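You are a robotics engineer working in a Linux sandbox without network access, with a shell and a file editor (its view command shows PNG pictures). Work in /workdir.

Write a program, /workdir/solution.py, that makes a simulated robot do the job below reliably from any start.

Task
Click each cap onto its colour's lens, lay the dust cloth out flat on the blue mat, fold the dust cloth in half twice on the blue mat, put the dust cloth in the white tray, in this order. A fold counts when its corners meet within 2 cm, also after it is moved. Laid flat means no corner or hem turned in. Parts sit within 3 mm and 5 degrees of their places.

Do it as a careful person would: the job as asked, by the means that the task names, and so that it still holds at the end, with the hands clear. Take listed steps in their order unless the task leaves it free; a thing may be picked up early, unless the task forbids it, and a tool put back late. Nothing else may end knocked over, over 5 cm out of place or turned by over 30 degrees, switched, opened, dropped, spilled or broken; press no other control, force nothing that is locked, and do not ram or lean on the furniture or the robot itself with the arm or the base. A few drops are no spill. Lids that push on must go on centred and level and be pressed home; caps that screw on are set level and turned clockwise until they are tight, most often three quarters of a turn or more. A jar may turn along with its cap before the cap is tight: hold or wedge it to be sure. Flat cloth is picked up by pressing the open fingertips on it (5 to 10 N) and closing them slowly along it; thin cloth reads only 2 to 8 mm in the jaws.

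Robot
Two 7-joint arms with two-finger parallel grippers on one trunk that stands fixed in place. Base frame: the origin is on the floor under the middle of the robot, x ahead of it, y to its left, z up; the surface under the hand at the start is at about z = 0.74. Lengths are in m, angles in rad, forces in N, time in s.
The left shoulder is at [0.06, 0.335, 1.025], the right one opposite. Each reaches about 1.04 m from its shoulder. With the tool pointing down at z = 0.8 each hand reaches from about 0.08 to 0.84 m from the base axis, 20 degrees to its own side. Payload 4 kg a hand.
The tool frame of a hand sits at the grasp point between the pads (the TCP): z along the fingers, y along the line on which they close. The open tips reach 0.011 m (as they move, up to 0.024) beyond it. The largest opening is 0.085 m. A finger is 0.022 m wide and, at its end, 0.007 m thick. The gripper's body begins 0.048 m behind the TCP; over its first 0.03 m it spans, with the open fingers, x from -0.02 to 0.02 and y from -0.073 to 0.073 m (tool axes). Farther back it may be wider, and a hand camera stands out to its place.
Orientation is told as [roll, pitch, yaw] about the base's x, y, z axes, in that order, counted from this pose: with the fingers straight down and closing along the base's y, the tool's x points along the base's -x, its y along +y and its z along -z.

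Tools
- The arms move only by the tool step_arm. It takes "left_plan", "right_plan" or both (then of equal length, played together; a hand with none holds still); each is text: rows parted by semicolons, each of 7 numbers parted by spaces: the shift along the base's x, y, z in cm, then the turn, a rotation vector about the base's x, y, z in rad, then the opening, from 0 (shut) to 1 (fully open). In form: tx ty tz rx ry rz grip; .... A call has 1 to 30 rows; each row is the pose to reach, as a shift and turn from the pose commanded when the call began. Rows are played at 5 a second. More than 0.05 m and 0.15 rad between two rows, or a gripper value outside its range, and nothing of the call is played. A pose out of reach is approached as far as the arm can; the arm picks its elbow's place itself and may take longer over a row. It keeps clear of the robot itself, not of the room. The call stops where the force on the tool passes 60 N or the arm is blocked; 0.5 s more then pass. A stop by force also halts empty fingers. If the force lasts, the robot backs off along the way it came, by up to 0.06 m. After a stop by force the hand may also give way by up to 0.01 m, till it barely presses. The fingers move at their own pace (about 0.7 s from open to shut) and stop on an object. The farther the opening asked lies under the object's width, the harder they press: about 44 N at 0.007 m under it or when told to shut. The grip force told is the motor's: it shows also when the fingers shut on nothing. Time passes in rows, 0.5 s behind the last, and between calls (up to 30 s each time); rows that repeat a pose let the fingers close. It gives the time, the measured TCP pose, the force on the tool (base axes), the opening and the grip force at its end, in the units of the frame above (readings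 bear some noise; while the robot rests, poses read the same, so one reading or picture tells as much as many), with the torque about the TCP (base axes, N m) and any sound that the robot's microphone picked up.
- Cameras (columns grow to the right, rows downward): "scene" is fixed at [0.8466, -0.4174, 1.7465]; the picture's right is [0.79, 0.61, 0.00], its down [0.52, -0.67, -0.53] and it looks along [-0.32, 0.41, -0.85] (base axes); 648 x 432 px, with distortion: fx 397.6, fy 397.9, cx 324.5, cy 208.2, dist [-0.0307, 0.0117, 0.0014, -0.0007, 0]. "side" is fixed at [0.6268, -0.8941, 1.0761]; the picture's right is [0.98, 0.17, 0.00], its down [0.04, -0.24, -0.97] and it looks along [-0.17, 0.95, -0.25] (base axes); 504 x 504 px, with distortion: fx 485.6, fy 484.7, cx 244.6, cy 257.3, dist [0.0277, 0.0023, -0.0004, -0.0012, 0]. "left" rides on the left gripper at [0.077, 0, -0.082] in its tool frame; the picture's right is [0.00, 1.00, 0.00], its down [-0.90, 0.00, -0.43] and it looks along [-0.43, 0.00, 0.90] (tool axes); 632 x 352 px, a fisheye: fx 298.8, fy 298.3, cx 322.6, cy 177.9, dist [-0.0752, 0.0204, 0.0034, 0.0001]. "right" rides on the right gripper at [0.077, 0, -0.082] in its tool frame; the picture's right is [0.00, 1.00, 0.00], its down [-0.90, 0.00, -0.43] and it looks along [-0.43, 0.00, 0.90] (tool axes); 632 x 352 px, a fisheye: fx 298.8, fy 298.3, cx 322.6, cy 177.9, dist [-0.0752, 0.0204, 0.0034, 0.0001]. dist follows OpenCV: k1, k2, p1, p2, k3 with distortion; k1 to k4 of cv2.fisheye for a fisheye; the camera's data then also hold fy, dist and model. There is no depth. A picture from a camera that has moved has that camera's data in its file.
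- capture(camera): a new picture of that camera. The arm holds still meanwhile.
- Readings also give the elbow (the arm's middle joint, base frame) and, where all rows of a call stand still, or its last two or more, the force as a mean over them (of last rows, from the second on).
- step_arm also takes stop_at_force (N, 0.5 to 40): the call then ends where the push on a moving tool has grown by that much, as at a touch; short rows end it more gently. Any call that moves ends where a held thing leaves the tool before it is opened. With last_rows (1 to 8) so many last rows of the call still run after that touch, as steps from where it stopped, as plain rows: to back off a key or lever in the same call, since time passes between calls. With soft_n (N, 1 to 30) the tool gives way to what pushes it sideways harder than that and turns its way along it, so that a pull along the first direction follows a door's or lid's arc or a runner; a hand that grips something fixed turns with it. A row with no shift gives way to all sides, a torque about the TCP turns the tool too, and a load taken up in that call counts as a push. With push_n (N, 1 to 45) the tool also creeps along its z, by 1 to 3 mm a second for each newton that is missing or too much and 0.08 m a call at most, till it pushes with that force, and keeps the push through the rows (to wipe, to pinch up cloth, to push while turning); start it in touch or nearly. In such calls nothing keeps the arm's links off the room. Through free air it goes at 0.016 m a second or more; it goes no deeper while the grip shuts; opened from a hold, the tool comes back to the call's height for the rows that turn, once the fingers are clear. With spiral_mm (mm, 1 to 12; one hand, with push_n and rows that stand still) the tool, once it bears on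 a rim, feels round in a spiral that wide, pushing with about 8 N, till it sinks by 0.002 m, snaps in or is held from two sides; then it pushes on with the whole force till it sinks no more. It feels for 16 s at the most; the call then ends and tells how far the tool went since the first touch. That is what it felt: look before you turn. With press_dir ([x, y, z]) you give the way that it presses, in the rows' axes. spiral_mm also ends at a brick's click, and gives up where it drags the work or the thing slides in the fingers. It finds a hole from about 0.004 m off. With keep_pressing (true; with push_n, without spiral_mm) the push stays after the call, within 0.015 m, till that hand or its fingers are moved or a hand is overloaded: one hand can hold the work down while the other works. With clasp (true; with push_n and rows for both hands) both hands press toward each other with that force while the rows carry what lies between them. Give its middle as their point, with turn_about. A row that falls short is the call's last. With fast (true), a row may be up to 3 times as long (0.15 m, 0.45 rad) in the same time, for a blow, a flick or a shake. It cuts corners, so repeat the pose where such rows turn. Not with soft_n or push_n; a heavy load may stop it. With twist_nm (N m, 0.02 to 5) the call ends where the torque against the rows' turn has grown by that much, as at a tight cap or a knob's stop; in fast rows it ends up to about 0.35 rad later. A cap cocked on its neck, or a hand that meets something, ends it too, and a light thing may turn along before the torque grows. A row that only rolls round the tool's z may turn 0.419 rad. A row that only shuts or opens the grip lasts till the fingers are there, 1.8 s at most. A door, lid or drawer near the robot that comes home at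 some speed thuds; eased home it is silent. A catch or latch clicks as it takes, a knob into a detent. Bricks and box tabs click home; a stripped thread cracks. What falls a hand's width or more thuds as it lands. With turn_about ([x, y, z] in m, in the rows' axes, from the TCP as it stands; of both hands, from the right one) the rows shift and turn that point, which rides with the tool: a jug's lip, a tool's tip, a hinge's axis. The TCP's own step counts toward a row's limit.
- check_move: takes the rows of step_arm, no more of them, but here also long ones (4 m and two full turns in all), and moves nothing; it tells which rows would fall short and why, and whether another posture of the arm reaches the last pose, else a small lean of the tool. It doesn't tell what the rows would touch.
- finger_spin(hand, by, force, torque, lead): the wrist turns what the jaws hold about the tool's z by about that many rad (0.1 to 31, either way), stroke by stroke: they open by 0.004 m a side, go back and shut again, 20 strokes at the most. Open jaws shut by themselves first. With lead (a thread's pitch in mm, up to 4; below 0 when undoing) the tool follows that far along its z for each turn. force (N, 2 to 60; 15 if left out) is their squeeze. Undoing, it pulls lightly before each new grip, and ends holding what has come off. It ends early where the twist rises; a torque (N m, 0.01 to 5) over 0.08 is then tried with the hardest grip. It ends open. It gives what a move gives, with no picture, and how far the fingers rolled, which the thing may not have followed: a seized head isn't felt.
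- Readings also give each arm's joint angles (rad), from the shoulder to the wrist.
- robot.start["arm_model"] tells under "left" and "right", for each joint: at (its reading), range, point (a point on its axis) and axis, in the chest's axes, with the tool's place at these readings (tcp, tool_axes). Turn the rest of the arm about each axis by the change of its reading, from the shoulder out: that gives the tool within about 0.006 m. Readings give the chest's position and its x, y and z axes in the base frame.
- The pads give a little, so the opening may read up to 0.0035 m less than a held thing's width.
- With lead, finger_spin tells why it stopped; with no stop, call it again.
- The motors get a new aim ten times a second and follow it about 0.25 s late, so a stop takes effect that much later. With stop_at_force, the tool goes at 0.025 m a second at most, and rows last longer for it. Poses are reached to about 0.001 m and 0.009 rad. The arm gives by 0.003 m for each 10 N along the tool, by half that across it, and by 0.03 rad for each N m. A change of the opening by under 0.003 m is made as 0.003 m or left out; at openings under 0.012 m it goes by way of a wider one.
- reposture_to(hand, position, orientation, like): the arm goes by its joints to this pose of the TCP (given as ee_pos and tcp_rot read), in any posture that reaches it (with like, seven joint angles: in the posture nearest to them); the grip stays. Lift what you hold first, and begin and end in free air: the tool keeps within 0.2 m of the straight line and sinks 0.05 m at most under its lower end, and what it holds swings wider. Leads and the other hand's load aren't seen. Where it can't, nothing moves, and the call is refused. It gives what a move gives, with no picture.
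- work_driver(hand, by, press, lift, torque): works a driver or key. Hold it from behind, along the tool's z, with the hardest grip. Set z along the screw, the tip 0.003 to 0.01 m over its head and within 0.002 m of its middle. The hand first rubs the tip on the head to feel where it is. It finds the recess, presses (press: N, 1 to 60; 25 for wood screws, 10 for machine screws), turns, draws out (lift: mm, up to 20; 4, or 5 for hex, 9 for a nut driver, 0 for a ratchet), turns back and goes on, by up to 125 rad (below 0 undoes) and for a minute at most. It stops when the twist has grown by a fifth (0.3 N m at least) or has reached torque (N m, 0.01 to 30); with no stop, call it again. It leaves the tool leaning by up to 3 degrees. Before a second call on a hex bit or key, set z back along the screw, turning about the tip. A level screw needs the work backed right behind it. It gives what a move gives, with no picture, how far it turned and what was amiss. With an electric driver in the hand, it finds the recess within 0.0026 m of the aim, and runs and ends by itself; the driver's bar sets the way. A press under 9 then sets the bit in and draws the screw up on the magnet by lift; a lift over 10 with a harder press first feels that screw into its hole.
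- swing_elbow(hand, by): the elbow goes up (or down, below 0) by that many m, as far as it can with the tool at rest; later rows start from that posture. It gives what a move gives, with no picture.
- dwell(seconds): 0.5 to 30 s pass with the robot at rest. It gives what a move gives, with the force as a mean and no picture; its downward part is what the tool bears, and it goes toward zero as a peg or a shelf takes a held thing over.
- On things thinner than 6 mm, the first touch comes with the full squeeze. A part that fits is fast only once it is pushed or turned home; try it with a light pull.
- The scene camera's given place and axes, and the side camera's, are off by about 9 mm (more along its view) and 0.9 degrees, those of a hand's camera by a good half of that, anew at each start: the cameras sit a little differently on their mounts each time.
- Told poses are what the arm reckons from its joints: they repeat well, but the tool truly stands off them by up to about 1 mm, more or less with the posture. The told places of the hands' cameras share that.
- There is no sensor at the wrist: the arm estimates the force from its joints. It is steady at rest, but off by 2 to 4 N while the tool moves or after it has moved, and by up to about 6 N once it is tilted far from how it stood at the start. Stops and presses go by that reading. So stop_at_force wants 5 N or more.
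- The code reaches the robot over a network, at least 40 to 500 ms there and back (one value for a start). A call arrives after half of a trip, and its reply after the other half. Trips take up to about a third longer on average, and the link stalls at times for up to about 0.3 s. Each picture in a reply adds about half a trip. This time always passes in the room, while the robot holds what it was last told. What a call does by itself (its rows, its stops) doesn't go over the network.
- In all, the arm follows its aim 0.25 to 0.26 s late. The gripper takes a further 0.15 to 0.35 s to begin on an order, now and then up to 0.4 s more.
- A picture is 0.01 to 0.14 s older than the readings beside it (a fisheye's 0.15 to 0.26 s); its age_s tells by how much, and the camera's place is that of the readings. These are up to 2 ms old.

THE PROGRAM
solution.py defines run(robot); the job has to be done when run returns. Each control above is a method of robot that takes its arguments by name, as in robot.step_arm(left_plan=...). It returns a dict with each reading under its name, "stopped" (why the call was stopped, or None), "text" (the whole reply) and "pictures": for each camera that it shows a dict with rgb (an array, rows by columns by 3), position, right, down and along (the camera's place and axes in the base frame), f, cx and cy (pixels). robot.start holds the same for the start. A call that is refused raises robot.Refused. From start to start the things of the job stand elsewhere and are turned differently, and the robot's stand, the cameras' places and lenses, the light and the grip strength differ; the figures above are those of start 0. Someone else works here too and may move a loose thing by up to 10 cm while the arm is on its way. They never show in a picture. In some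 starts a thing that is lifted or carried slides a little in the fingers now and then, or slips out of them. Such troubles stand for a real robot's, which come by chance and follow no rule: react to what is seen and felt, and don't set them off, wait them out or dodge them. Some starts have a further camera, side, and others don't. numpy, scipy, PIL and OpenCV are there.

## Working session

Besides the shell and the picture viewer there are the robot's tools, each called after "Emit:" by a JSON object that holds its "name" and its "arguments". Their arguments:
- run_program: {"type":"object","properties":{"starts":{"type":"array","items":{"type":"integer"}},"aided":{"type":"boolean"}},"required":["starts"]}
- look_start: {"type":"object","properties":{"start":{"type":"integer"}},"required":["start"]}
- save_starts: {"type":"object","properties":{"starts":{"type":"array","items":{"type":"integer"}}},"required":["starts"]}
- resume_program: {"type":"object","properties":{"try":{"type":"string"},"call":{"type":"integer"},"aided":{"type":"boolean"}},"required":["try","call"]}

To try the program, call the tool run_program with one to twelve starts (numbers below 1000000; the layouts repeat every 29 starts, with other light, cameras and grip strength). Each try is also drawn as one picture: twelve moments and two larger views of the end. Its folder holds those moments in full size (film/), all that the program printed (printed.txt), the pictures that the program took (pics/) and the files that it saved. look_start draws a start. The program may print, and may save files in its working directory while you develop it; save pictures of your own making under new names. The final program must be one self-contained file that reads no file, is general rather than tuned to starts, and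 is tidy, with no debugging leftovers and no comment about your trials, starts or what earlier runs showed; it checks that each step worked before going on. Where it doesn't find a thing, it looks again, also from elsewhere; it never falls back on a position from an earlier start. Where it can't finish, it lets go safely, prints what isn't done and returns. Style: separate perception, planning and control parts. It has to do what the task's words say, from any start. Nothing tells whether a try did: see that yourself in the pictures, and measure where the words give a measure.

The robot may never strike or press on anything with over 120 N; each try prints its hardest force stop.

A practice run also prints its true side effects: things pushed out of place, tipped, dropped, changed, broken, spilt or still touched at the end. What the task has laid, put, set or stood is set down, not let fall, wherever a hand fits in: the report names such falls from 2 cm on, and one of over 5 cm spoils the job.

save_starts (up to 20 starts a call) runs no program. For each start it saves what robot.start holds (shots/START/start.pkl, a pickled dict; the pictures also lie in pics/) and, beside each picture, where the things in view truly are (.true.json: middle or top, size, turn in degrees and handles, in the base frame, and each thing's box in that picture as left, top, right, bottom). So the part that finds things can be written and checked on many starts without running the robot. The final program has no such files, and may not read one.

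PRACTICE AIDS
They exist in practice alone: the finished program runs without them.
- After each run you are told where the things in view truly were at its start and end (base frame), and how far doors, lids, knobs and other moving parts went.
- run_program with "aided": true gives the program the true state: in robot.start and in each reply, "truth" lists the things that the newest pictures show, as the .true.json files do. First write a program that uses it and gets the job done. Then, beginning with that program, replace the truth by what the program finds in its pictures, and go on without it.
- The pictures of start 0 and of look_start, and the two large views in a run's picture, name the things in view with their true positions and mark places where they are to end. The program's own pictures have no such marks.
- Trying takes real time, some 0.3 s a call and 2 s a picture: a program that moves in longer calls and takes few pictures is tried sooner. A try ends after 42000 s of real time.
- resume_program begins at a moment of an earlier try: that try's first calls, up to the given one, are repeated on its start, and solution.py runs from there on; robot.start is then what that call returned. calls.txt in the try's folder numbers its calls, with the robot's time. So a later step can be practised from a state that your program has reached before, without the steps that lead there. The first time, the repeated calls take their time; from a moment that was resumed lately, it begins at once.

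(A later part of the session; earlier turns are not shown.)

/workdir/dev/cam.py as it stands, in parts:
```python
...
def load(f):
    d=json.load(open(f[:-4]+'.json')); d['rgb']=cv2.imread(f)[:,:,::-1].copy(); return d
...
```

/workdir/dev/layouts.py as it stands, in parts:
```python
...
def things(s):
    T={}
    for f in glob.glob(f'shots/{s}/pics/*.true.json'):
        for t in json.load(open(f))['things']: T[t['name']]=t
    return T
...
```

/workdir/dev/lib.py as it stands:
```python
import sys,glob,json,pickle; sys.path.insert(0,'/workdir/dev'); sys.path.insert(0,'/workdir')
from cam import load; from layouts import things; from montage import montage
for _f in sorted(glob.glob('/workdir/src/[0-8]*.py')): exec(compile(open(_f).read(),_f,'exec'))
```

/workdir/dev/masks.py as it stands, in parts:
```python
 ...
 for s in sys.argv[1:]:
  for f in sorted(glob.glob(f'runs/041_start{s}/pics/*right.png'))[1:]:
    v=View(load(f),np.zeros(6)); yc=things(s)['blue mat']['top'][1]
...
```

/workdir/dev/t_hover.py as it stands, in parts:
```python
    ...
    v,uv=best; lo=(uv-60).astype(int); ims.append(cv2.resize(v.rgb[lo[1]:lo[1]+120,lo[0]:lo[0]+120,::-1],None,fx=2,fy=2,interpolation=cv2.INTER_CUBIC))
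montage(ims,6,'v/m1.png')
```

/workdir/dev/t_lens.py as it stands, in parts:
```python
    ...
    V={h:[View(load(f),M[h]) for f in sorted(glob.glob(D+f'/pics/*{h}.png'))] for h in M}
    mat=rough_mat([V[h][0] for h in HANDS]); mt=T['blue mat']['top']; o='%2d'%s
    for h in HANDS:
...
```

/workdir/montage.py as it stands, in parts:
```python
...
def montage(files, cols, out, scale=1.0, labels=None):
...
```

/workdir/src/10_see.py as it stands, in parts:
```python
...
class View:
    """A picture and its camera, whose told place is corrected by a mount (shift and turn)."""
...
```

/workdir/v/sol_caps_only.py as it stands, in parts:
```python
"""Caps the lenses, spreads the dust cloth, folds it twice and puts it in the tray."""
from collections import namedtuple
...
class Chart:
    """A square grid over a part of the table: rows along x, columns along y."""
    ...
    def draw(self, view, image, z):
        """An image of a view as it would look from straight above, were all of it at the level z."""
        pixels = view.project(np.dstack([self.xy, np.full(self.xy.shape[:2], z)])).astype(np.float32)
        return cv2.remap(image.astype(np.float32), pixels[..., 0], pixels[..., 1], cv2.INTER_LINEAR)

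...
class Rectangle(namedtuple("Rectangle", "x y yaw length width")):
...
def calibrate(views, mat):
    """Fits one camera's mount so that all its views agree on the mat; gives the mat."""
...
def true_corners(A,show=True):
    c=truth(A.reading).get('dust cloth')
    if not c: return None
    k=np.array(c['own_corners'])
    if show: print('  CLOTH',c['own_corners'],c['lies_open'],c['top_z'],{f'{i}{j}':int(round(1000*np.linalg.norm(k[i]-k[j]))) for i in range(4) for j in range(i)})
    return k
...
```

```bash
cd /workdir && cp solution.py v/sol_caps_only.py; grep -l "0.244\|0.122\|0\.81," exp/*.py dev/base0.py; ls runs | head -14 | tr '\n' ' '; ls runs/010*; cat runs/010*/printed.txt | cut -c1-260 | head -30; for f in runs/004*/solution.py runs/010*/solution.py runs/011*/solution.py; do echo "== $f"; awk '/^def run/{p=1} p' $f; done
```

```text
003_start0 004_start0 005_start0 006_start0 007_start0 008_start0 009_start0 010_start0 011_start0 012_start0 013_start0 014_start0 015_start0 016_start0 calls.txt
film
film.png
pics
printed.txt
solution.py
step 19.4 s t 36.7 None [] {'left': ([0.3959, 0.1532, 1.1374], [-0.126, -0.07, 0.801], [0.7, -1.2, 0.1], 0.0021), 'right': ([0.4001, -0.0919, 1.1357], [-0.004, 0.002, 0.176], [1.0, 0.7, 0.2], 0.0021)}
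([[0.403, -0.092, 1.111], [0.411, 0.149, 1.097], [0.388, 0.182, 0.77], [0.376, -0.088, 0.747]], 0.15, 1.128) [0.242, 0.329, 0.271, 0.365, 0.438, 0.424]
[-3. -1. 25.] [-5. -9. 42.]
step 26.1 s t 42.5 None [] {'left': ([0.8007, 0.1551, 0.7772], [-0.41, -0.197, 0.845], [-1.4, -0.6, 0.2], 0.0021), 'right': ([0.8031, -0.0938, 0.7761], [0.042, -0.293, 0.161], [1.2, 0.1, -0.7], 0.0021)}
([[0.813, -0.091, 0.754], [0.827, 0.145, 0.747], [0.46, 0.157, 0.743], [0.481, -0.141, 0.743]], 0.9, 0.773) [0.237, 0.367, 0.299, 0.336, 0.432, 0.449]
[-3.  0. 24.] [ -4. -12.  39.]
cap side 2.3 None
cap left 2.3 None
cap right 2.4 None
step 6.6 s t 45.3 None [] {'left': ([0.7993, 0.1549, 0.8281], [-0.409, -0.197, 0.845], [0.5, -2.6, -0.3], 0.0421), 'right': ([0.8031, -0.0942, 0.8284], [0.039, -0.3, 0.168], [0.7, -0.7, -1.0], 0.0421)}
([[0.868, -0.116, 0.743], [0.835, 0.148, 0.743], [0.46, 0.157, 0.743], [0.481, -0.141, 0.743]], 0.96, 0.771) [0.266, 0.375, 0.299, 0.388, 0.491, 0.457]
cap side 1.0 None
step 2.4 s t 48.9 None [] {'left': ([0.6202, 0.1598, 0.9808], [0.002, 0.255, -0.004], [0.9, -1.2, 1.5], 0.0512), 'right': ([0.6201, -0.1001, 0.9796], [0.0, 0.244, -0.004], [0.5, 1.6, -0.1], 0.0507)}
([[0.868, -0.116, 0.743], [0.835, 0.148, 0.743], [0.46, 0.157, 0.743], [0.481, -0.141, 0.743]], 0.96, 0.771) [0.266, 0.375, 0.299, 0.388, 0.491, 0.457]
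cap left 1.3 None
cap right 1.1 None
== runs/004_start0/solution.py
def run(robot):
    A=Arms(robot)
    c=np.array(cloth(robot.start)[0])
    A.move(right=([0.5,-0.1,0.9],yawR(0.9),0.4),left=([0.6,0.3,1.0],yawR(0),0.4))
    d=np.array([0.63,0.78])
    R=yawR(np.arctan2(d[1],d[0])-np.pi/2)
    pinch(A,'right',c[0,:2]+d*0.02,R,0.45)
    print(cloth(A.last))
    r=A.cap('right');print(cloth(r))
    A.move(right=(A.pos('right')+[0,0,0.04],R,0),step=0.02)
    print(cloth(A.last))
    r=A.cap('right');print(cloth(r))
    A.cap('side')
    R=yawR(-0.6,0.3)
    d=np.array([-0.6,0.8])
    pinch(A,'left',c[1,:2]+d*0.015,R,0.45)
    r=A.cap('left');print(cloth(r))
    A.move(left=(A.pos('left')+[0,0,0.05],R,0),step=0.02)
    r=A.cap('left');print(cloth(r))
    A.cap('side')
== runs/010_start0/solution.py
def run(robot):
    A=Arms(robot); A.grip={'left':0,'right':0}
    yc=0.03; w=0.122
    def both(x,z,g=0,w=w,f=1,t=0.0):
        Rl=lean(yawR(-0.6+f*1.4,0.3*(1-f)),-0.3,0.15+t); Rr=lean(yawR(-0.68+f*0.85),0.3,t)
        return {'left':(tips([x,yc+w],Rl,z),Rl,g),'right':(tips([x,yc-w],Rr,z),Rr,g)}
    path(A,[both(0.52,0.25,w=0.11,f=0.6),both(0.47,0.37),both(0.40,0.37)],step=0.04,astep=0.13)
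    c=sides(A); print(rel(A,'right',c[0]),rel(A,'left',c[1]))
    path(A,[both(0.40,0.31),both(0.47,0.29,t=0.1),both(0.72,0.06,t=0.25),both(0.78,0.025,t=0.3),both(0.81,0.008,t=0.3)],step=0.025)
    c=sides(A); print(rel(A,'right',c[0]),rel(A,'left',c[1]));A.cap('side');A.cap('left');A.cap('right')
    path(A,[both(0.81,0.008,0.5,t=0.3),both(0.81,0.06,0.5,t=0.3)],step=0.025)
    sides(A); A.cap('side')
    look(A)
== runs/011_start0/solution.py
def run(robot):
    A=Arms(robot); A.grip={'left':0.6,'right':0.6}
    R=yawR(0,0.38)
    path(A,[{'left':([0.78,0.13,0.83],R,0),'right':([0.78,-0.12,0.83],R,0.5)}],step=0.045,astep=0.14)
    wipe(A,'left',[0.82,0.13],[0.012,0.035],R)
    c=sides(A)
    ex=(c[0]-c[3]+c[1]-c[2])[:2]; ex/=np.linalg.norm(ex); ey=np.array([-ex[1],ex[0]])
    R=yawR(np.arctan2(ex[1],ex[0]),0.38)
    pinch4(A,{'left':(c[1,:2]-0.025*ex-0.03*ey,R,-0.02*ey),'right':(c[0,:2]-0.025*ex+0.03*ey,R,0.02*ey)})
    c2=sides(A); print(rel(A,'right',c2[0]),rel(A,'left',c2[1]))
    s={'left':c[1,:2]-0.025*ex-0.048*ey,'right':c[0,:2]-0.025*ex+0.048*ey}
    e={'left':c[2,:2]+0.025*ex-0.048*ey,'right':c[3,:2]+0.025*ex+0.048*ey}
    ways=[]
    for f,z in [(0.03,0.03),(0.25,0.11),(0.5,0.13),(0.75,0.10),(0.95,0.04),(1,0.015)]:
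        Rf=yawR(np.arctan2(ex[1],ex[0]),0.38+0.2*f)
        ways.append({h:(tcp_edge(s[h]+(e[h]-s[h])*f,Rf,z),Rf,0) for h in HANDS})
    path(A,ways[:3],step=0.025); sides(A); A.cap('side')
    path(A,ways[3:],step=0.025)
    c2=sides(A); print(rel(A,'right',c2[0]),rel(A,'left',c2[1])); A.cap('side');A.cap('left');A.cap('right')
    path(A,[{h:(p,R,0.5) for h,(p,R,g) in ways[-1].items()},{h:(p+[-0.03,0,0.04],R,0.5) for h,(p,R,g) in ways[-1].items()}])
    c=look(A,0.56); A.cap('side'); print('GAP',np.round(1000*(c[0]-c[3])),np.round(1000*(c[1]-c[2])))
```

```bash
cd /workdir && cat > dev/t_bundle.py <<'E'
from lib import *
ims=[]
for s in map(int,sys.argv[1:]):
    D=f'runs/041_start{s}'; T=things(s); yc=T['blue mat']['top'][1]; M=np.zeros(6)
    V=[View(load(f),M) for f in sorted(glob.glob(D+'/pics/*left.png'))]; calibrate(V,Rectangle(0.675,yc,0,0.46,0.5))
    ch=Chart((0.42,yc-0.28),(0.93,yc+0.28),0.0012); v=V[0]
    im=(ch.draw(v,v.smooth,0.745)[:,:,::-1]*255).astype(np.uint8).copy()
    for k,c in enumerate(T['dust cloth']['own_corners']):
        q=(np.array(c[:2])-ch.low)/ch.cell; cv2.circle(im,(int(q[1]),int(q[0])),4,(255,255,255),1); cv2.putText(im,str(k),(int(q[1])+5,int(q[0])),0,0.4,(255,255,255),1)
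    ims.append(im)
montage(ims,3,'v/m1.png',1,sys.argv[1:])
E
python3 dev/t_bundle.py 0 1 7 14 16 2
```

```text
(no output)
```

View /workdir/v/m1.png

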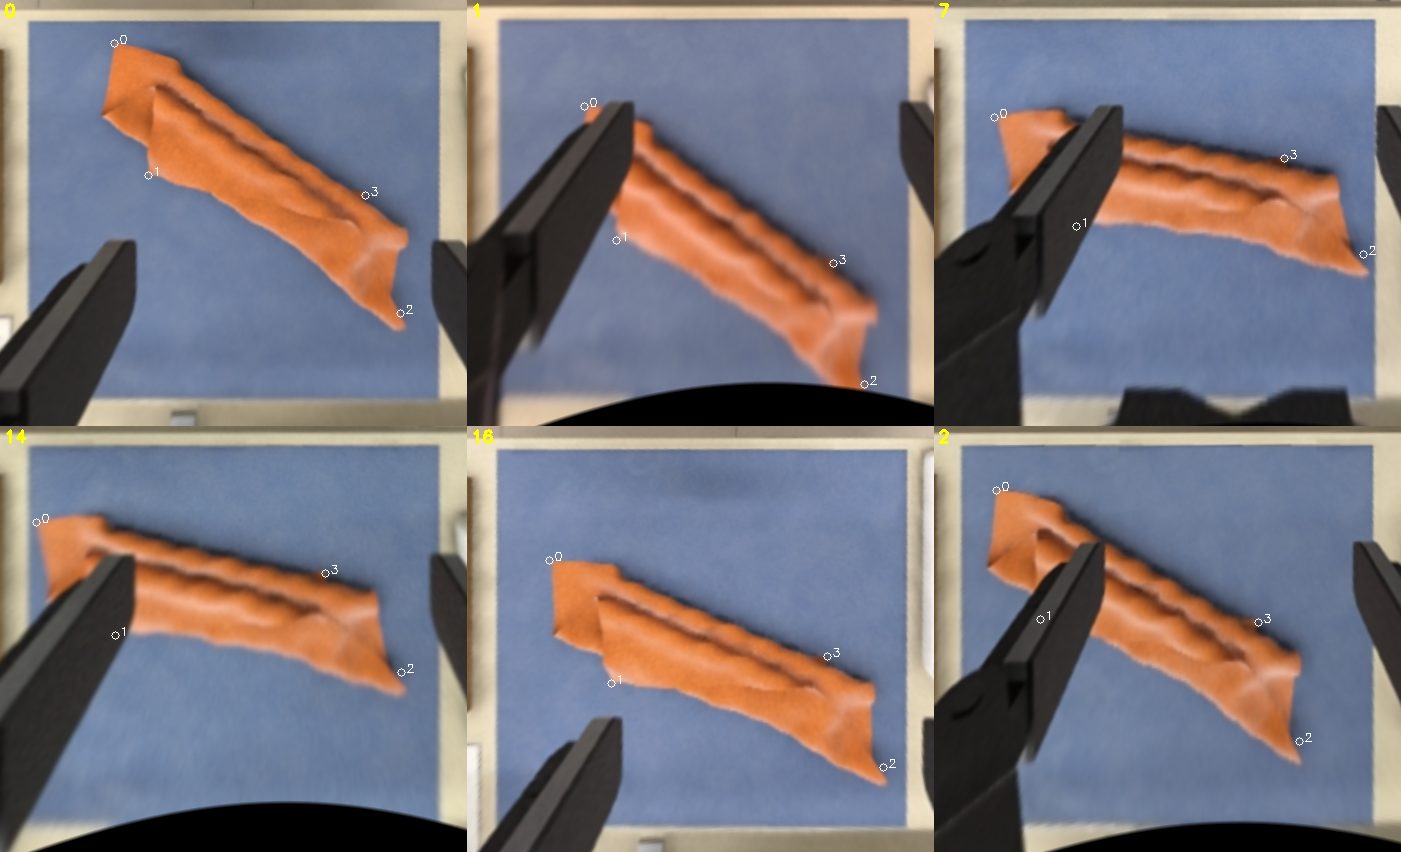

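```bash
cd /workdir; cat mk.sh; wc -l src/*.py; cat src/00_head.py src/10_see.py src/12_table.py
```

```text
#!/bin/bash
# mk.sh exp.py : library + experiment -> solution.py
cd /workdir; cat src/[0-8]*.py src/90_dev.py $1 > solution.py; python3 -m py_compile solution.py
   66 src/00_head.py
   96 src/10_see.py
  108 src/12_table.py
  172 src/14_caps.py
   96 src/20_kin.py
   20 src/21_survey.py
   70 src/22_capplan.py
   90 src/30_arms.py
   33 src/35_site.py
  194 src/40_capjob.py
   44 src/90_dev.py
  989 total
"""Caps the lenses, spreads the dust cloth, folds it twice and puts it in the tray."""
from collections import namedtuple

import cv2
import numpy as np
from scipy import ndimage
from scipy.spatial.transform import Rotation

HANDS = ("left", "right")
UP = np.array([0.0, 0.0, 1.0])
TABLE_Z = 0.74
MAT_Z = 0.742

DEBUG = {}  # DEV
Pose = namedtuple("Pose", "p R grip")


class Trouble(Exception):
    """A step did not go as planned."""


def unit(v):
    v = np.asarray(v, float)
    return v / np.linalg.norm(v)


def heading(angle):
    return np.array([np.cos(angle), np.sin(angle)])


def azimuth(v):
    return float(np.arctan2(v[1], v[0]))


def wrap(angle, period=2 * np.pi):
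    return (angle + period / 2) % period - period / 2


def point(xy, z):
    return np.array([xy[0], xy[1], z], float)


def turn(vector):
    return Rotation.from_rotvec(vector).as_matrix()


def turn_between(first, second):
    return Rotation.from_matrix(second @ first.T).as_rotvec()


def fit(errors, guess, spread, tolerances):
    """Least squares that ignores outliers; each value is expected within its spread of the guess."""
    guess, spread = np.array(guess, float), np.array(spread, float)
    values = guess.copy()
    for tolerance in tolerances:
        error = errors(values)
        slopes = np.column_stack([(errors(values + step) - error) * 100 for step in np.diag(spread) / 100])
        weighted = slopes.T * (0.1 * tolerance ** 2 / (tolerance ** 2 + error ** 2) ** 2)
        values -= spread * np.linalg.solve(weighted @ slopes + np.eye(len(values)),
                                           weighted @ error + (values - guess) / spread)
    return values


def narrowing(first, last, steps=12):
    return [*np.geomspace(first, last, steps), last, last]


# ---------------------------------------------------------------------------
# Perception: cameras
# ---------------------------------------------------------------------------

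# Hue range in degrees, least saturation, least brightness, and the RGB weights that bring it out.
PAINTS = {
    "purple": (250, 310, 0.16, 0.2, (0, -1, 1)),
    "red": (340, 372, 0.25, 0.25, (1, -1.3, 0.3)),
    "yellow": (43, 72, 0.36, 0.4, (0, 1, -1)),
    "green": (100, 170, 0.18, 0.15, (-1, 1, 0)),
    "blue": (205, 235, 0.44, 0.3, (-1, 0, 1)),
    "mat": (195, 245, 0.14, 0.15, (-1, 0, 1)),
    "table": (26, 100, 0.03, 0.42, (1, 0, -1)),
    "cloth": (-10, 27, 0.3, 0.2, (1, -0.6, -0.4)),
}
CAP_COLOURS = ("purple", "red", "yellow", "green", "blue")


class View:
    """A picture and its camera, whose told place is corrected by a mount (shift and turn)."""

    def __init__(self, picture, mount):
        self.rgb = picture["rgb"]  # DEV
        self.smooth = cv2.GaussianBlur(np.float32(picture["rgb"]) / 255, (0, 0), 0.6)
        self.hsv = cv2.cvtColor(self.smooth, cv2.COLOR_RGB2HSV)
        self.mount = mount
        self.told_place = np.array(picture["position"], float)
        self.told_axes = Rotation.from_matrix(np.array([picture[k] for k in ("right", "down", "along")]).T).as_matrix()
        self.focal = np.array([picture["f"], picture.get("fy", picture["f"])])
        self.middle = np.array([picture["cx"], picture["cy"]])
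        self.matrix = np.array([[self.focal[0], 0, self.middle[0]], [0, self.focal[1], self.middle[1]], [0, 0, 1]])
        self.fisheye = picture.get("model") == "fisheye"
        self.dist = np.array(picture.get("dist", [0] * 5), float)
        value = self.hsv[..., 2]
        self.brightness = value / np.percentile(np.append(value[self.paint("table")], 0.6), 60)

    def frame(self, mount=None):
        mount = self.mount if mount is None else mount
        return self.told_place + self.told_axes @ mount[:3], self.told_axes @ turn(mount[3:])

    def bearings(self, pixels):
        """Unit rays through pixels, in the camera's own axes."""
        undistort = cv2.fisheye.undistortPoints if self.fisheye else cv2.undistortPoints
        flat = undistort(np.asarray(pixels, float).reshape(-1, 1, 2), self.matrix, self.dist).reshape(-1, 2)
        rays = np.column_stack([flat, np.ones(len(flat))])
        return rays / np.linalg.norm(rays, axis=1, keepdims=True)

    def on_level(self, bearings, z, mount=None):
        """Where rays meet the level z."""
        place, axes = self.frame(mount)
        rays = bearings @ axes.T
        return place[:2] + rays[:, :2] * ((z - place[2]) / np.minimum(rays[:, 2:], -0.02))

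    def project(self, points):
        place, axes = self.frame()
        x, y, z = np.moveaxis((np.asarray(points, float) - place) @ axes, -1, 0)
        k = self.dist
        if self.fisheye:
            radius = np.maximum(np.hypot(x, y), 1e-9)
            angle = np.minimum(np.arctan2(radius, z), 1.5)
            scale = angle * np.polyval([*k[::-1], 1], angle ** 2) / radius
            x, y = x * scale, y * scale
        else:
            x, y = x / np.maximum(z, 1e-3), y / np.maximum(z, 1e-3)
            r2 = x * x + y * y
            scale = np.polyval([k[4], k[1], k[0], 1], r2)
            x, y = (x * scale + 2 * k[2] * x * y + k[3] * (r2 + 2 * x * x),
                    y * scale + 2 * k[3] * x * y + k[2] * (r2 + 2 * y * y))
        return np.stack([x, y], -1) * self.focal + self.middle

    def paint(self, name):
        """The pixels of a named colour."""
        low, high, saturation, brightness, _ = PAINTS[name]
        hue = (self.hsv[..., 0] - low) % 360
        return (hue <= high - low) & (self.hsv[..., 1] >= saturation) & (self.hsv[..., 2] >= brightness)

    def edges(self, name):
        """The edges of a named colour, to a fraction of a pixel."""
        return edges(self.smooth @ np.float32(PAINTS[name][4]))


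def edges(level, contrast=0.08):
    """Where an image passes the middle between its highs and lows nearby."""
    window = np.ones((7, 7), np.uint8)
    high, low = cv2.dilate(level, window), cv2.erode(level, window)
    level = level - (high + low) / 2
    found = []
    for step in ((0, 1), (1, 0)):
        ahead = np.roll(level, np.negative(step), (0, 1))
        crossing = (level * ahead < 0) & (high - low > contrast) & (np.abs(level - ahead) > 0.1 * (high - low))
        rows, columns = np.nonzero(crossing[:-1, :-1])
        share = level[rows, columns] / (level[rows, columns] - ahead[rows, columns])
        found.append(np.column_stack([columns + share * step[1], rows + share * step[0]]))
    return np.vstack(found)


class Chart:
    """A square grid over a part of the table: rows along x, columns along y."""

    def __init__(self, low, high, cell):
        self.low, self.cell = np.array(low, float), cell
        self.xy = np.stack(np.meshgrid(*(np.arange(a, b, cell) for a, b in zip(low, high)), indexing="ij"), -1)

    def draw(self, view, image, z):
        """An image of a view as it would look from straight above, were all of it at the level z."""
        pixels = view.project(np.dstack([self.xy, np.full(self.xy.shape[:2], z)])).astype(np.float32)
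        return cv2.remap(image.astype(np.float32), pixels[..., 0], pixels[..., 1], cv2.INTER_LINEAR)

    def place(self, cells):
        return self.low + self.cell * np.asarray(cells, float)

    def read(self, image, xy):
        cells = np.moveaxis((np.asarray(xy, float) - self.low) / self.cell, -1, 0)
        return ndimage.map_coordinates(image.astype(np.float32), cells.reshape(2, -1), order=1).reshape(cells.shape[1:])


def grown(mask, pixels):
    size = 2 * abs(pixels) + 1
    change = cv2.dilate if pixels > 0 else cv2.erode
    return change(mask.astype(np.uint8), cv2.getStructuringElement(cv2.MORPH_ELLIPSE, (size, size))) > 0


def patches(mask, least=1):
    """The connected parts of a mask, the largest first."""
    count, labels, stats, _ = cv2.connectedComponentsWithStats(mask.astype(np.uint8))
    sizes = stats[1:, cv2.CC_STAT_AREA]
    return [labels == k + 1 for k in np.argsort(-sizes) if sizes[k] >= least]


def within(mask, pixels):
    columns, rows = np.round(pixels).astype(int).T
    return mask[rows.clip(0, mask.shape[0] - 1), columns.clip(0, mask.shape[1] - 1)]


# ---------------------------------------------------------------------------
# Perception: the mat and the cameras' mounts
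# ---------------------------------------------------------------------------

class Rectangle(namedtuple("Rectangle", "x y yaw length width")):
    @property
    def middle(self):
        return np.array([self.x, self.y])

    @property
    def axes(self):
        return np.array([heading(self.yaw), heading(self.yaw + np.pi / 2)])

    @property
    def corners(self):
        signs = np.array([[-1, -1], [1, -1], [1, 1], [-1, 1]])
        return self.middle + (signs * [self.length / 2, self.width / 2]) @ self.axes

    def outside(self, xy):
        """How far points lie outside it; below 0 inside."""
        return (np.abs((xy - self.middle) @ self.axes.T) - [self.length / 2, self.width / 2]).max(-1)

    @classmethod
    def around(cls, xy):
        """The smallest one round some points, with its length along the side nearest to x."""
        middle, size, degrees = cv2.minAreaRect(np.float32(xy) * 1000)
        quarters = round(degrees / 90)
        length, width = size[::-1] if quarters % 2 else size
        return cls(middle[0] / 1000, middle[1] / 1000, np.radians(degrees - 90 * quarters), length / 1000, width / 1000)


def rough_mat(views):
    """The largest area of the mat's colour that the views show on the table."""
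    chart = Chart((0.3, -0.9), (1.1, 0.9), 0.005)
    seen = np.max([chart.draw(view, grown(view.paint("mat"), -1), MAT_Z) for view in views], 0) > 0.5
    found = patches(grown(grown(seen, -3), 3), 2000)
    if not found:
        raise Trouble("the blue mat is not in sight")
    return Rectangle.around(chart.xy[found[0]])


def mat_border(view, mat):
    """Rays to where the mat meets the bare table."""
    pixels = view.edges("mat")
    beside_table = grown(grown(view.paint("table"), -1), 4) & ~grown(grown(view.paint("cloth"), -1), 5)
    pixels = pixels[within(grown(grown(view.paint("mat"), -2), 5) & beside_table, pixels)]
    rays = view.bearings(pixels)
    xy = view.on_level(rays, MAT_Z)
    place = view.frame()[0]
    steep = np.linalg.norm(xy - place[:2], axis=1) < 1.4 * (place[2] - MAT_Z)
    return rays[steep & (np.abs(mat.outside(xy)) < 0.03)][::2]


def calibrate(views, mat):
    """Fits one camera's mount so that all its views agree on the mat; gives the mat."""
    borders = [mat_border(view, mat) for view in views]

    def errors(guess):
        mount, shape = guess[:6], Rectangle(*guess[6:])
        gaps = [np.minimum(*(shape.outside(view.on_level(rays, z, mount)) for z in (TABLE_Z, MAT_Z)))
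                for view, rays in zip(views, borders)]
        return np.concatenate(gaps)

    spread = [0.005, 0.005, 0.008] + [0.009] * 3 + [0.01, 0.01, 0.02, 0.015, 0.015]
    guess = fit(errors, [0] * 6 + list(mat), spread, narrowing(0.02, 0.001))
    views[0].mount[:] = guess[:6]
    DEBUG.update(cal=np.median(np.abs(errors(guess))), n=[len(b) for b in borders])  # DEV
    return Rectangle(*guess[6:])
```

```bash
cd /workdir; cat src/20_kin.py src/21_survey.py src/22_capplan.py src/30_arms.py src/35_site.py
```

```text
# ---------------------------------------------------------------------------
# Planning: hand poses
# ---------------------------------------------------------------------------

TOOL_DOWN = np.diag([-1.0, 1.0, -1.0])
SHOULDER = {"left": np.array([0.06, 0.335, 1.025]), "right": np.array([0.06, -0.335, 1.025])}
UPPER_ARM, FOREARM = 0.42, 0.315
WRIST_BACK = 0.309
WRIST_REACH = 0.718
WRIST_SLACK = 0.2
TIP_AHEAD = 0.024
FINGER_HALF_WIDTH = 0.011
FULL_OPENING = 0.085
# Balls (x, y, z, radius) in the tool frame that enclose a hand, its camera and its wrist.
HAND_BALLS = np.array([
    [0, 0, 0.008, 0.016], [0, 0.035, -0.035, 0.022], [0, -0.035, -0.035, 0.022],
    [0, 0.045, -0.07, 0.022], [0, -0.045, -0.07, 0.022], [0, 0, -0.11, 0.042],
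    [0, 0, -0.16, 0.042], [0, 0, -0.21, 0.042], [0, 0, -0.26, 0.046], [0, 0, -0.309, 0.058],
    [0.085, 0, -0.098, 0.024], [0.058, 0.03, -0.155, 0.025], [0.058, -0.03, -0.155, 0.025],
    [-0.04, 0, -0.11, 0.026]])


def tool(yaw, tilt=0.0):
    """Tool axes at a yaw; a positive tilt points the fingers away from the camera's side."""
    return turn(yaw * UP) @ turn([0, -tilt, 0]) @ TOOL_DOWN


def leaned(R, toward, angle):
    """The axes R leaned so that the fingers point toward an azimuth."""
    return turn(angle * np.array([np.sin(toward), -np.cos(toward), 0])) @ R


def wrist_distance(hand, tcp, R):
    return np.linalg.norm(tcp - WRIST_BACK * R[:, 2] - SHOULDER[hand])


def in_reach(hand, tips, R, limit=WRIST_REACH):
    """R, leaned about the fingertips as little as the arm's reach demands."""
    axis = unit(np.cross(R[:, 2], tips - SHOULDER[hand]))
    for angle in np.arange(0, 1.6, 0.01):
        leaning = turn(angle * axis) @ R
        if wrist_distance(hand, tips - TIP_AHEAD * leaning[:, 2], leaning) <= limit:
            return leaning
    return leaning


def tip_ahead(grip):
    """How far the fingertips reach beyond the TCP at an opening."""
    return TIP_AHEAD - 0.013 * grip ** 2


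def tips_of(pose):
    return pose.p + TIP_AHEAD * pose.R[:, 2]


def tips_at(hand, xy, height, R, grip=0.0, floor=MAT_Z, limit=WRIST_REACH):
    """The pose with the shut fingertips over xy, their lowest edge at a height over the floor."""
    R = in_reach(hand, point(xy, floor + height), R, limit)
    edge = FINGER_HALF_WIDTH * abs(R[2, 0]) + 0.007 * abs(R[2, 1])
    return Pose(point(xy, floor + height + edge) - TIP_AHEAD * R[:, 2], R, grip)


def balls(pose):
    return pose.p + HAND_BALLS[:, :3] @ pose.R.T


def hand_gap(first, second):
    """The clearance between two hands."""
    apart = np.linalg.norm(balls(first)[:, None] - balls(second)[None], axis=2)
    return float((apart - HAND_BALLS[:, 3, None] - HAND_BALLS[None, :, 3]).min())


def swing_and_roll(first, second):
    """The turn that aligns two tools' fingers, and the roll about the fingers that then remains."""
    axis = np.cross(first[:, 2], second[:, 2])
    swing = axis * np.arctan2(np.linalg.norm(axis), first[:, 2] @ second[:, 2]) / max(np.linalg.norm(axis), 1e-9)
    rest = (turn(swing) @ first).T @ second
    return swing, float(np.arctan2(rest[1, 0], rest[0, 0]))


def between(first, second, share, roll=None):
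    swing, shortest = swing_and_roll(first.R, second.R)
    R = turn(share * swing) @ first.R @ turn(share * (shortest if roll is None else roll) * UP)
    return Pose(first.p + share * (second.p - first.p), R, second.grip)


def winding(hand, pose):
    """How far a pose rolls the wrist from its stop (0 to 2 pi), where the camera faces the raised elbow."""
    wrist = pose.p - WRIST_BACK * pose.R[:, 2]
    way = unit(wrist - SHOULDER[hand])
    span = min(np.linalg.norm(wrist - SHOULDER[hand]), UPPER_ARM + FOREARM)
    along = (UPPER_ARM ** 2 - FOREARM ** 2 + span ** 2) / (2 * span)
    elbow = SHOULDER[hand] + along * way + np.sqrt(max(UPPER_ARM ** 2 - along ** 2, 0)) * unit(UP - way * way[2])
    return -azimuth((elbow - wrist) @ pose.R) % (2 * np.pi)


def survey_poses(mat):
    """For each hand, poses that show its side of the mat, and what stands there, from four sides."""
    front = mat.x - mat.length / 2
    stops = {"left": [(0.12, -0.05, 0.20, 0.6), (0.18, -0.05, 0.29, np.pi / 2),
                      (0.15, -0.01, 0.19, np.pi), (0.15, 0.05, 0.28, 4.5)],
             "right": [(0.16, 0.075, 0.25, -0.7), (0.20, 0.115, 0.17, -np.pi / 2),
                       (0.20, 0.035, 0.25, np.pi), (0.19, 0.035, 0.18, np.pi / 2)]}
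    return {hand: [Pose(np.array([front + ahead, mat.y + side * (mat.width / 2 + out), TABLE_Z + height]), tool(yaw), 1)
                   for ahead, out, height, yaw in stops[hand]] for hand, side in zip(HANDS, (1, -1))}


def search_poses(mat, near):
    """Poses from which the right hand looks for a lost thing: round a place first, then farther afield."""
    front = mat.x - mat.length / 2
    side = mat.y - mat.width / 2
    places = [near, near, (front + 0.2, side - 0.1), (front + 0.1, side - 0.3), (front + 0.15, side + 0.1)]
    yaws = [-np.pi / 2, np.pi / 2, np.pi, -np.pi / 2, -np.pi / 2]
    return [Pose(np.array([np.clip(x, front, front + 0.2), y, TABLE_Z + 0.24]), tool(yaw), 1) for (x, y), yaw in zip(places, yaws)]


# ---------------------------------------------------------------------------
# Planning: how to hold a cap
# ---------------------------------------------------------------------------

CAP_TILT = 0.25
CAP_PLAY = 0.007


class Obstacles:
    """What stands on the table besides the caps: low clutter, the lenses, and tall things behind them."""

    def __init__(self, chart, cluttered, lenses, caps):
        self.chart, self.lenses = chart, lenses
        for cap in caps:
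            cluttered = cluttered & (np.linalg.norm(chart.xy - cap.xy, axis=2) > cap.radius + 0.005)
        behind = chart.xy[..., 0] > max(lens.x for lens in lenses) + 0.065
        self.to_low = ndimage.distance_transform_edt(~cluttered) * chart.cell
        self.to_tall = ndimage.distance_transform_edt(~(cluttered & behind)) * chart.cell

    def clearance(self, middles, radii, caps):
        """The least clearance of some balls from these things and some caps."""
        xy = middles[:, :2]
        charted = np.clip(xy, self.chart.xy[0, 0], self.chart.xy[-1, -1])
        sides = [(self.chart.read(self.to_low, charted), TABLE_Z + 0.035),
                 (self.chart.read(self.to_tall, charted), TABLE_Z + 0.26)]
        sides += [(np.linalg.norm(xy - lens.xy, axis=1) - lens.band, lens.top + 0.004) for lens in self.lenses]
        sides += [(np.linalg.norm(xy - cap.xy, axis=1) - cap.radius, TABLE_Z + 0.02) for cap in caps]
        return min((np.hypot(side.clip(0), (middles[:, 2] - top).clip(0)) - radii).min() for side, top in sides)


def finger_balls(grip):
    """Balls (x, y, z, radius) in the tool frame round the fingers at an opening."""
    half = grip * FULL_OPENING / 2
    pads = [[x, half + 0.004, z, 0.005] for x in (-0.007, 0, 0.007) for z in (0.017, 0.005)]
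    one = np.array(pads + [[0, half + 0.008, -0.01, 0.012], [0, half + 0.014, -0.03, 0.016]])
    return np.vstack([one, one * [1, -1, 1, 1]])


def cap_pose(middle, yaw, grip):
    """The pose in which the fingers hold a cap whose underside is at this point."""
    R = tool(yaw, CAP_TILT)
    lowest = FINGER_HALF_WIDTH * np.sin(CAP_TILT) + 0.001
    return Pose(middle + lowest * UP - tip_ahead(grip) * R[:, 2], R, grip)


def cap_grip(cap):
    return 2 * (cap.radius + CAP_PLAY) / FULL_OPENING


def pressing_pose(top, yaw):
    """The pose with the shut fingertips flat on a point."""
    return Pose(top + TIP_AHEAD * UP, tool(yaw), 0)


def best_yaw(hand, pose_at, clearance, wound):
    """The yaw whose pose keeps the hand clear and in reach, and rolls the wrist little from a winding."""
    def merit(yaw):
        pose = pose_at(yaw)
        shape = np.vstack([finger_balls(pose.grip), HAND_BALLS[3:]])
        roll = winding(hand, pose)
        reach = WRIST_REACH - wrist_distance(hand, point(pose.p, TABLE_Z + 0.1), pose.R)
        room = clearance(pose.p + shape[:, :3] @ pose.R.T, shape[:, 3])
        return (min(room, 0.008) + 5 * min(reach, 0) + 0.05 * min(abs(wrap(roll)) - 0.45, 0)
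                - 0.001 * abs(roll - wound))

    yaw = max(np.arange(-np.pi, np.pi, 0.1), key=merit)
    DEBUG["yaw"] = "yaw %.1f merit %.0f" % (yaw, 1000 * merit(yaw))  # DEV
    return yaw


# ---------------------------------------------------------------------------
# Control: the arms
# ---------------------------------------------------------------------------

class Arms:
    """Plays absolute poses on the robot and keeps its newest readings."""

    def __init__(self, robot):
        self.robot = robot
        self.reading = robot.start
        self.snaps = 0
        self.mounts = {camera: np.zeros(6) for camera in robot.start["pictures"]}
        self.grip = {hand: min(1.0, robot.start[hand + "_width"] / FULL_OPENING) for hand in HANDS}

    def pose(self, hand):
        R = Rotation.from_euler("xyz", self.reading[hand + "_tcp_rot"]).as_matrix() @ TOOL_DOWN
        return Pose(np.array(self.reading[hand + "_ee_pos"], float), R, self.grip[hand])

    def width(self, hand):
        return self.reading[hand + "_width"]

    def force(self, hand):
        return np.array(self.reading[hand + "_force"], float)

    def note(self, reading):
        self.reading = reading
        self.snaps += any(line.startswith("heard") and ("snap" in line or "click" in line)
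                          for line in reading["text"].splitlines())
        return reading

    def play(self, rows, **options):
        """Plays rows of poses (a list for each hand); tells why they were stopped, if they were."""
        count = max(len(poses) for poses in rows.values())
        for first in range(0, count, 30):
            plans = {}
            for hand, poses in rows.items():
                part = (poses + poses[-1:] * (count - len(poses)))[first:first + 30]
                now = self.pose(hand)
                plans[hand + "_plan"] = "; ".join(
                    " ".join("%.4f" % value for value in
                             [*(100 * (pose.p - now.p)), *turn_between(now.R, pose.R), pose.grip])
                    for pose in part)
                self.grip[hand] = part[-1].grip
            self.note(self.robot.step_arm(**plans, **options))
            log_step(self, rows, options)  # DEV
            if self.reading["stopped"]:
                return self.reading["stopped"]
            if "out of reach" in self.reading["text"]:
                return "out of reach"
        return None

    def follow(self, ways, step=0.045, swing=0.14, **options):
        """Moves through waypoints, each a dict of poses by hand."""
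        now = {hand: self.pose(hand) for way in ways for hand in way}
        rows = {hand: [] for hand in now}
        for way in ways:
            goal = {**now, **way}
            count = int(np.ceil(max(
                max(np.linalg.norm(goal[hand].p - now[hand].p) / step,
                    np.linalg.norm(turn_between(now[hand].R, goal[hand].R)) / swing, 1) for hand in now)))
            for hand in now:
                rows[hand] += [between(now[hand], goal[hand], k / count) for k in range(1, count + 1)]
            now = goal
        return self.play(rows, **options)

    def winding(self, hand):
        model = self.robot.start["arm_model"][hand]
        return np.pi + np.sign(np.dot(model["axis"][6], model["tool_axes"][2])) * self.reading[hand + "_joint angles"][6]

    def travel(self, goals, **options):
        """Moves through free air, rolling each wrist the way round that keeps it off its stop."""
        rolls = {}
        for hand, goal in goals.items():
            shortest = swing_and_roll(self.pose(hand).R, goal.R)[1]
            wound, wanted = self.winding(hand), winding(hand, goal)
            rolls[hand] = wanted - wound + wrap(shortest - wanted + wound)
            if abs(wrap(wanted)) < WRIST_SLACK and -WRIST_SLACK < wound + shortest < 2 * np.pi + 2 * WRIST_SLACK:
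                rolls[hand] = shortest
        count = max(int(np.ceil(max(
            np.linalg.norm(goal.p - self.pose(hand).p) / 0.045, 1,
            np.hypot(np.linalg.norm(swing_and_roll(self.pose(hand).R, goal.R)[0]), rolls[hand]) / 0.14)))
            for hand, goal in goals.items())
        return self.play({hand: [between(self.pose(hand), goal, k / count, rolls[hand]) for k in range(1, count + 1)]
                          for hand, goal in goals.items()}, **options)

    def look(self, *cameras):
        """Pictures taken once the arms have come to rest."""
        self.note(self.robot.dwell(seconds=0.5))
        return [View(self.robot.capture(camera=camera)["pictures"][camera], self.mounts[camera]) for camera in cameras]

# ---------------------------------------------------------------------------
# Control: looking round
# ---------------------------------------------------------------------------

class Site:
    """The fixed things of the workplace, measured from several sides by both hand cameras."""

    def __init__(self, arms):
        self.arms = arms
        self.views = {hand: [View(arms.robot.start["pictures"][hand], arms.mounts[hand])] for hand in HANDS}
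        self.mat = self.first_sight_of_mat()
        self.visit(survey_poses(self.mat))
        self.mats = {hand: calibrate(self.views[hand], self.mat) for hand in HANDS}
        self.mat = self.mats["left"]

    def visit(self, poses):
        """Takes a picture from each pose, in the order that rolls the wrists least."""
        ordered = {hand: sorted(stops, key=lambda pose: abs(winding(hand, pose) - self.arms.winding(hand)))
                   for hand, stops in poses.items()}
        for stop in zip(*ordered.values()):
            self.arms.travel(dict(zip(ordered, stop)))
            for hand, view in zip(ordered, self.arms.look(*ordered)):
                self.views[hand].append(view)

    def first_sight_of_mat(self):
        try:
            return rough_mat([self.views[hand][0] for hand in HANDS])
        except Trouble:
            self.visit({hand: [Pose(np.array([0.5, side * 0.2, 1.1]), tool(side * 0.4), 1)]
                        for hand, side in zip(HANDS, (1, -1))})
            return rough_mat([self.views[hand][-1] for hand in HANDS])
```

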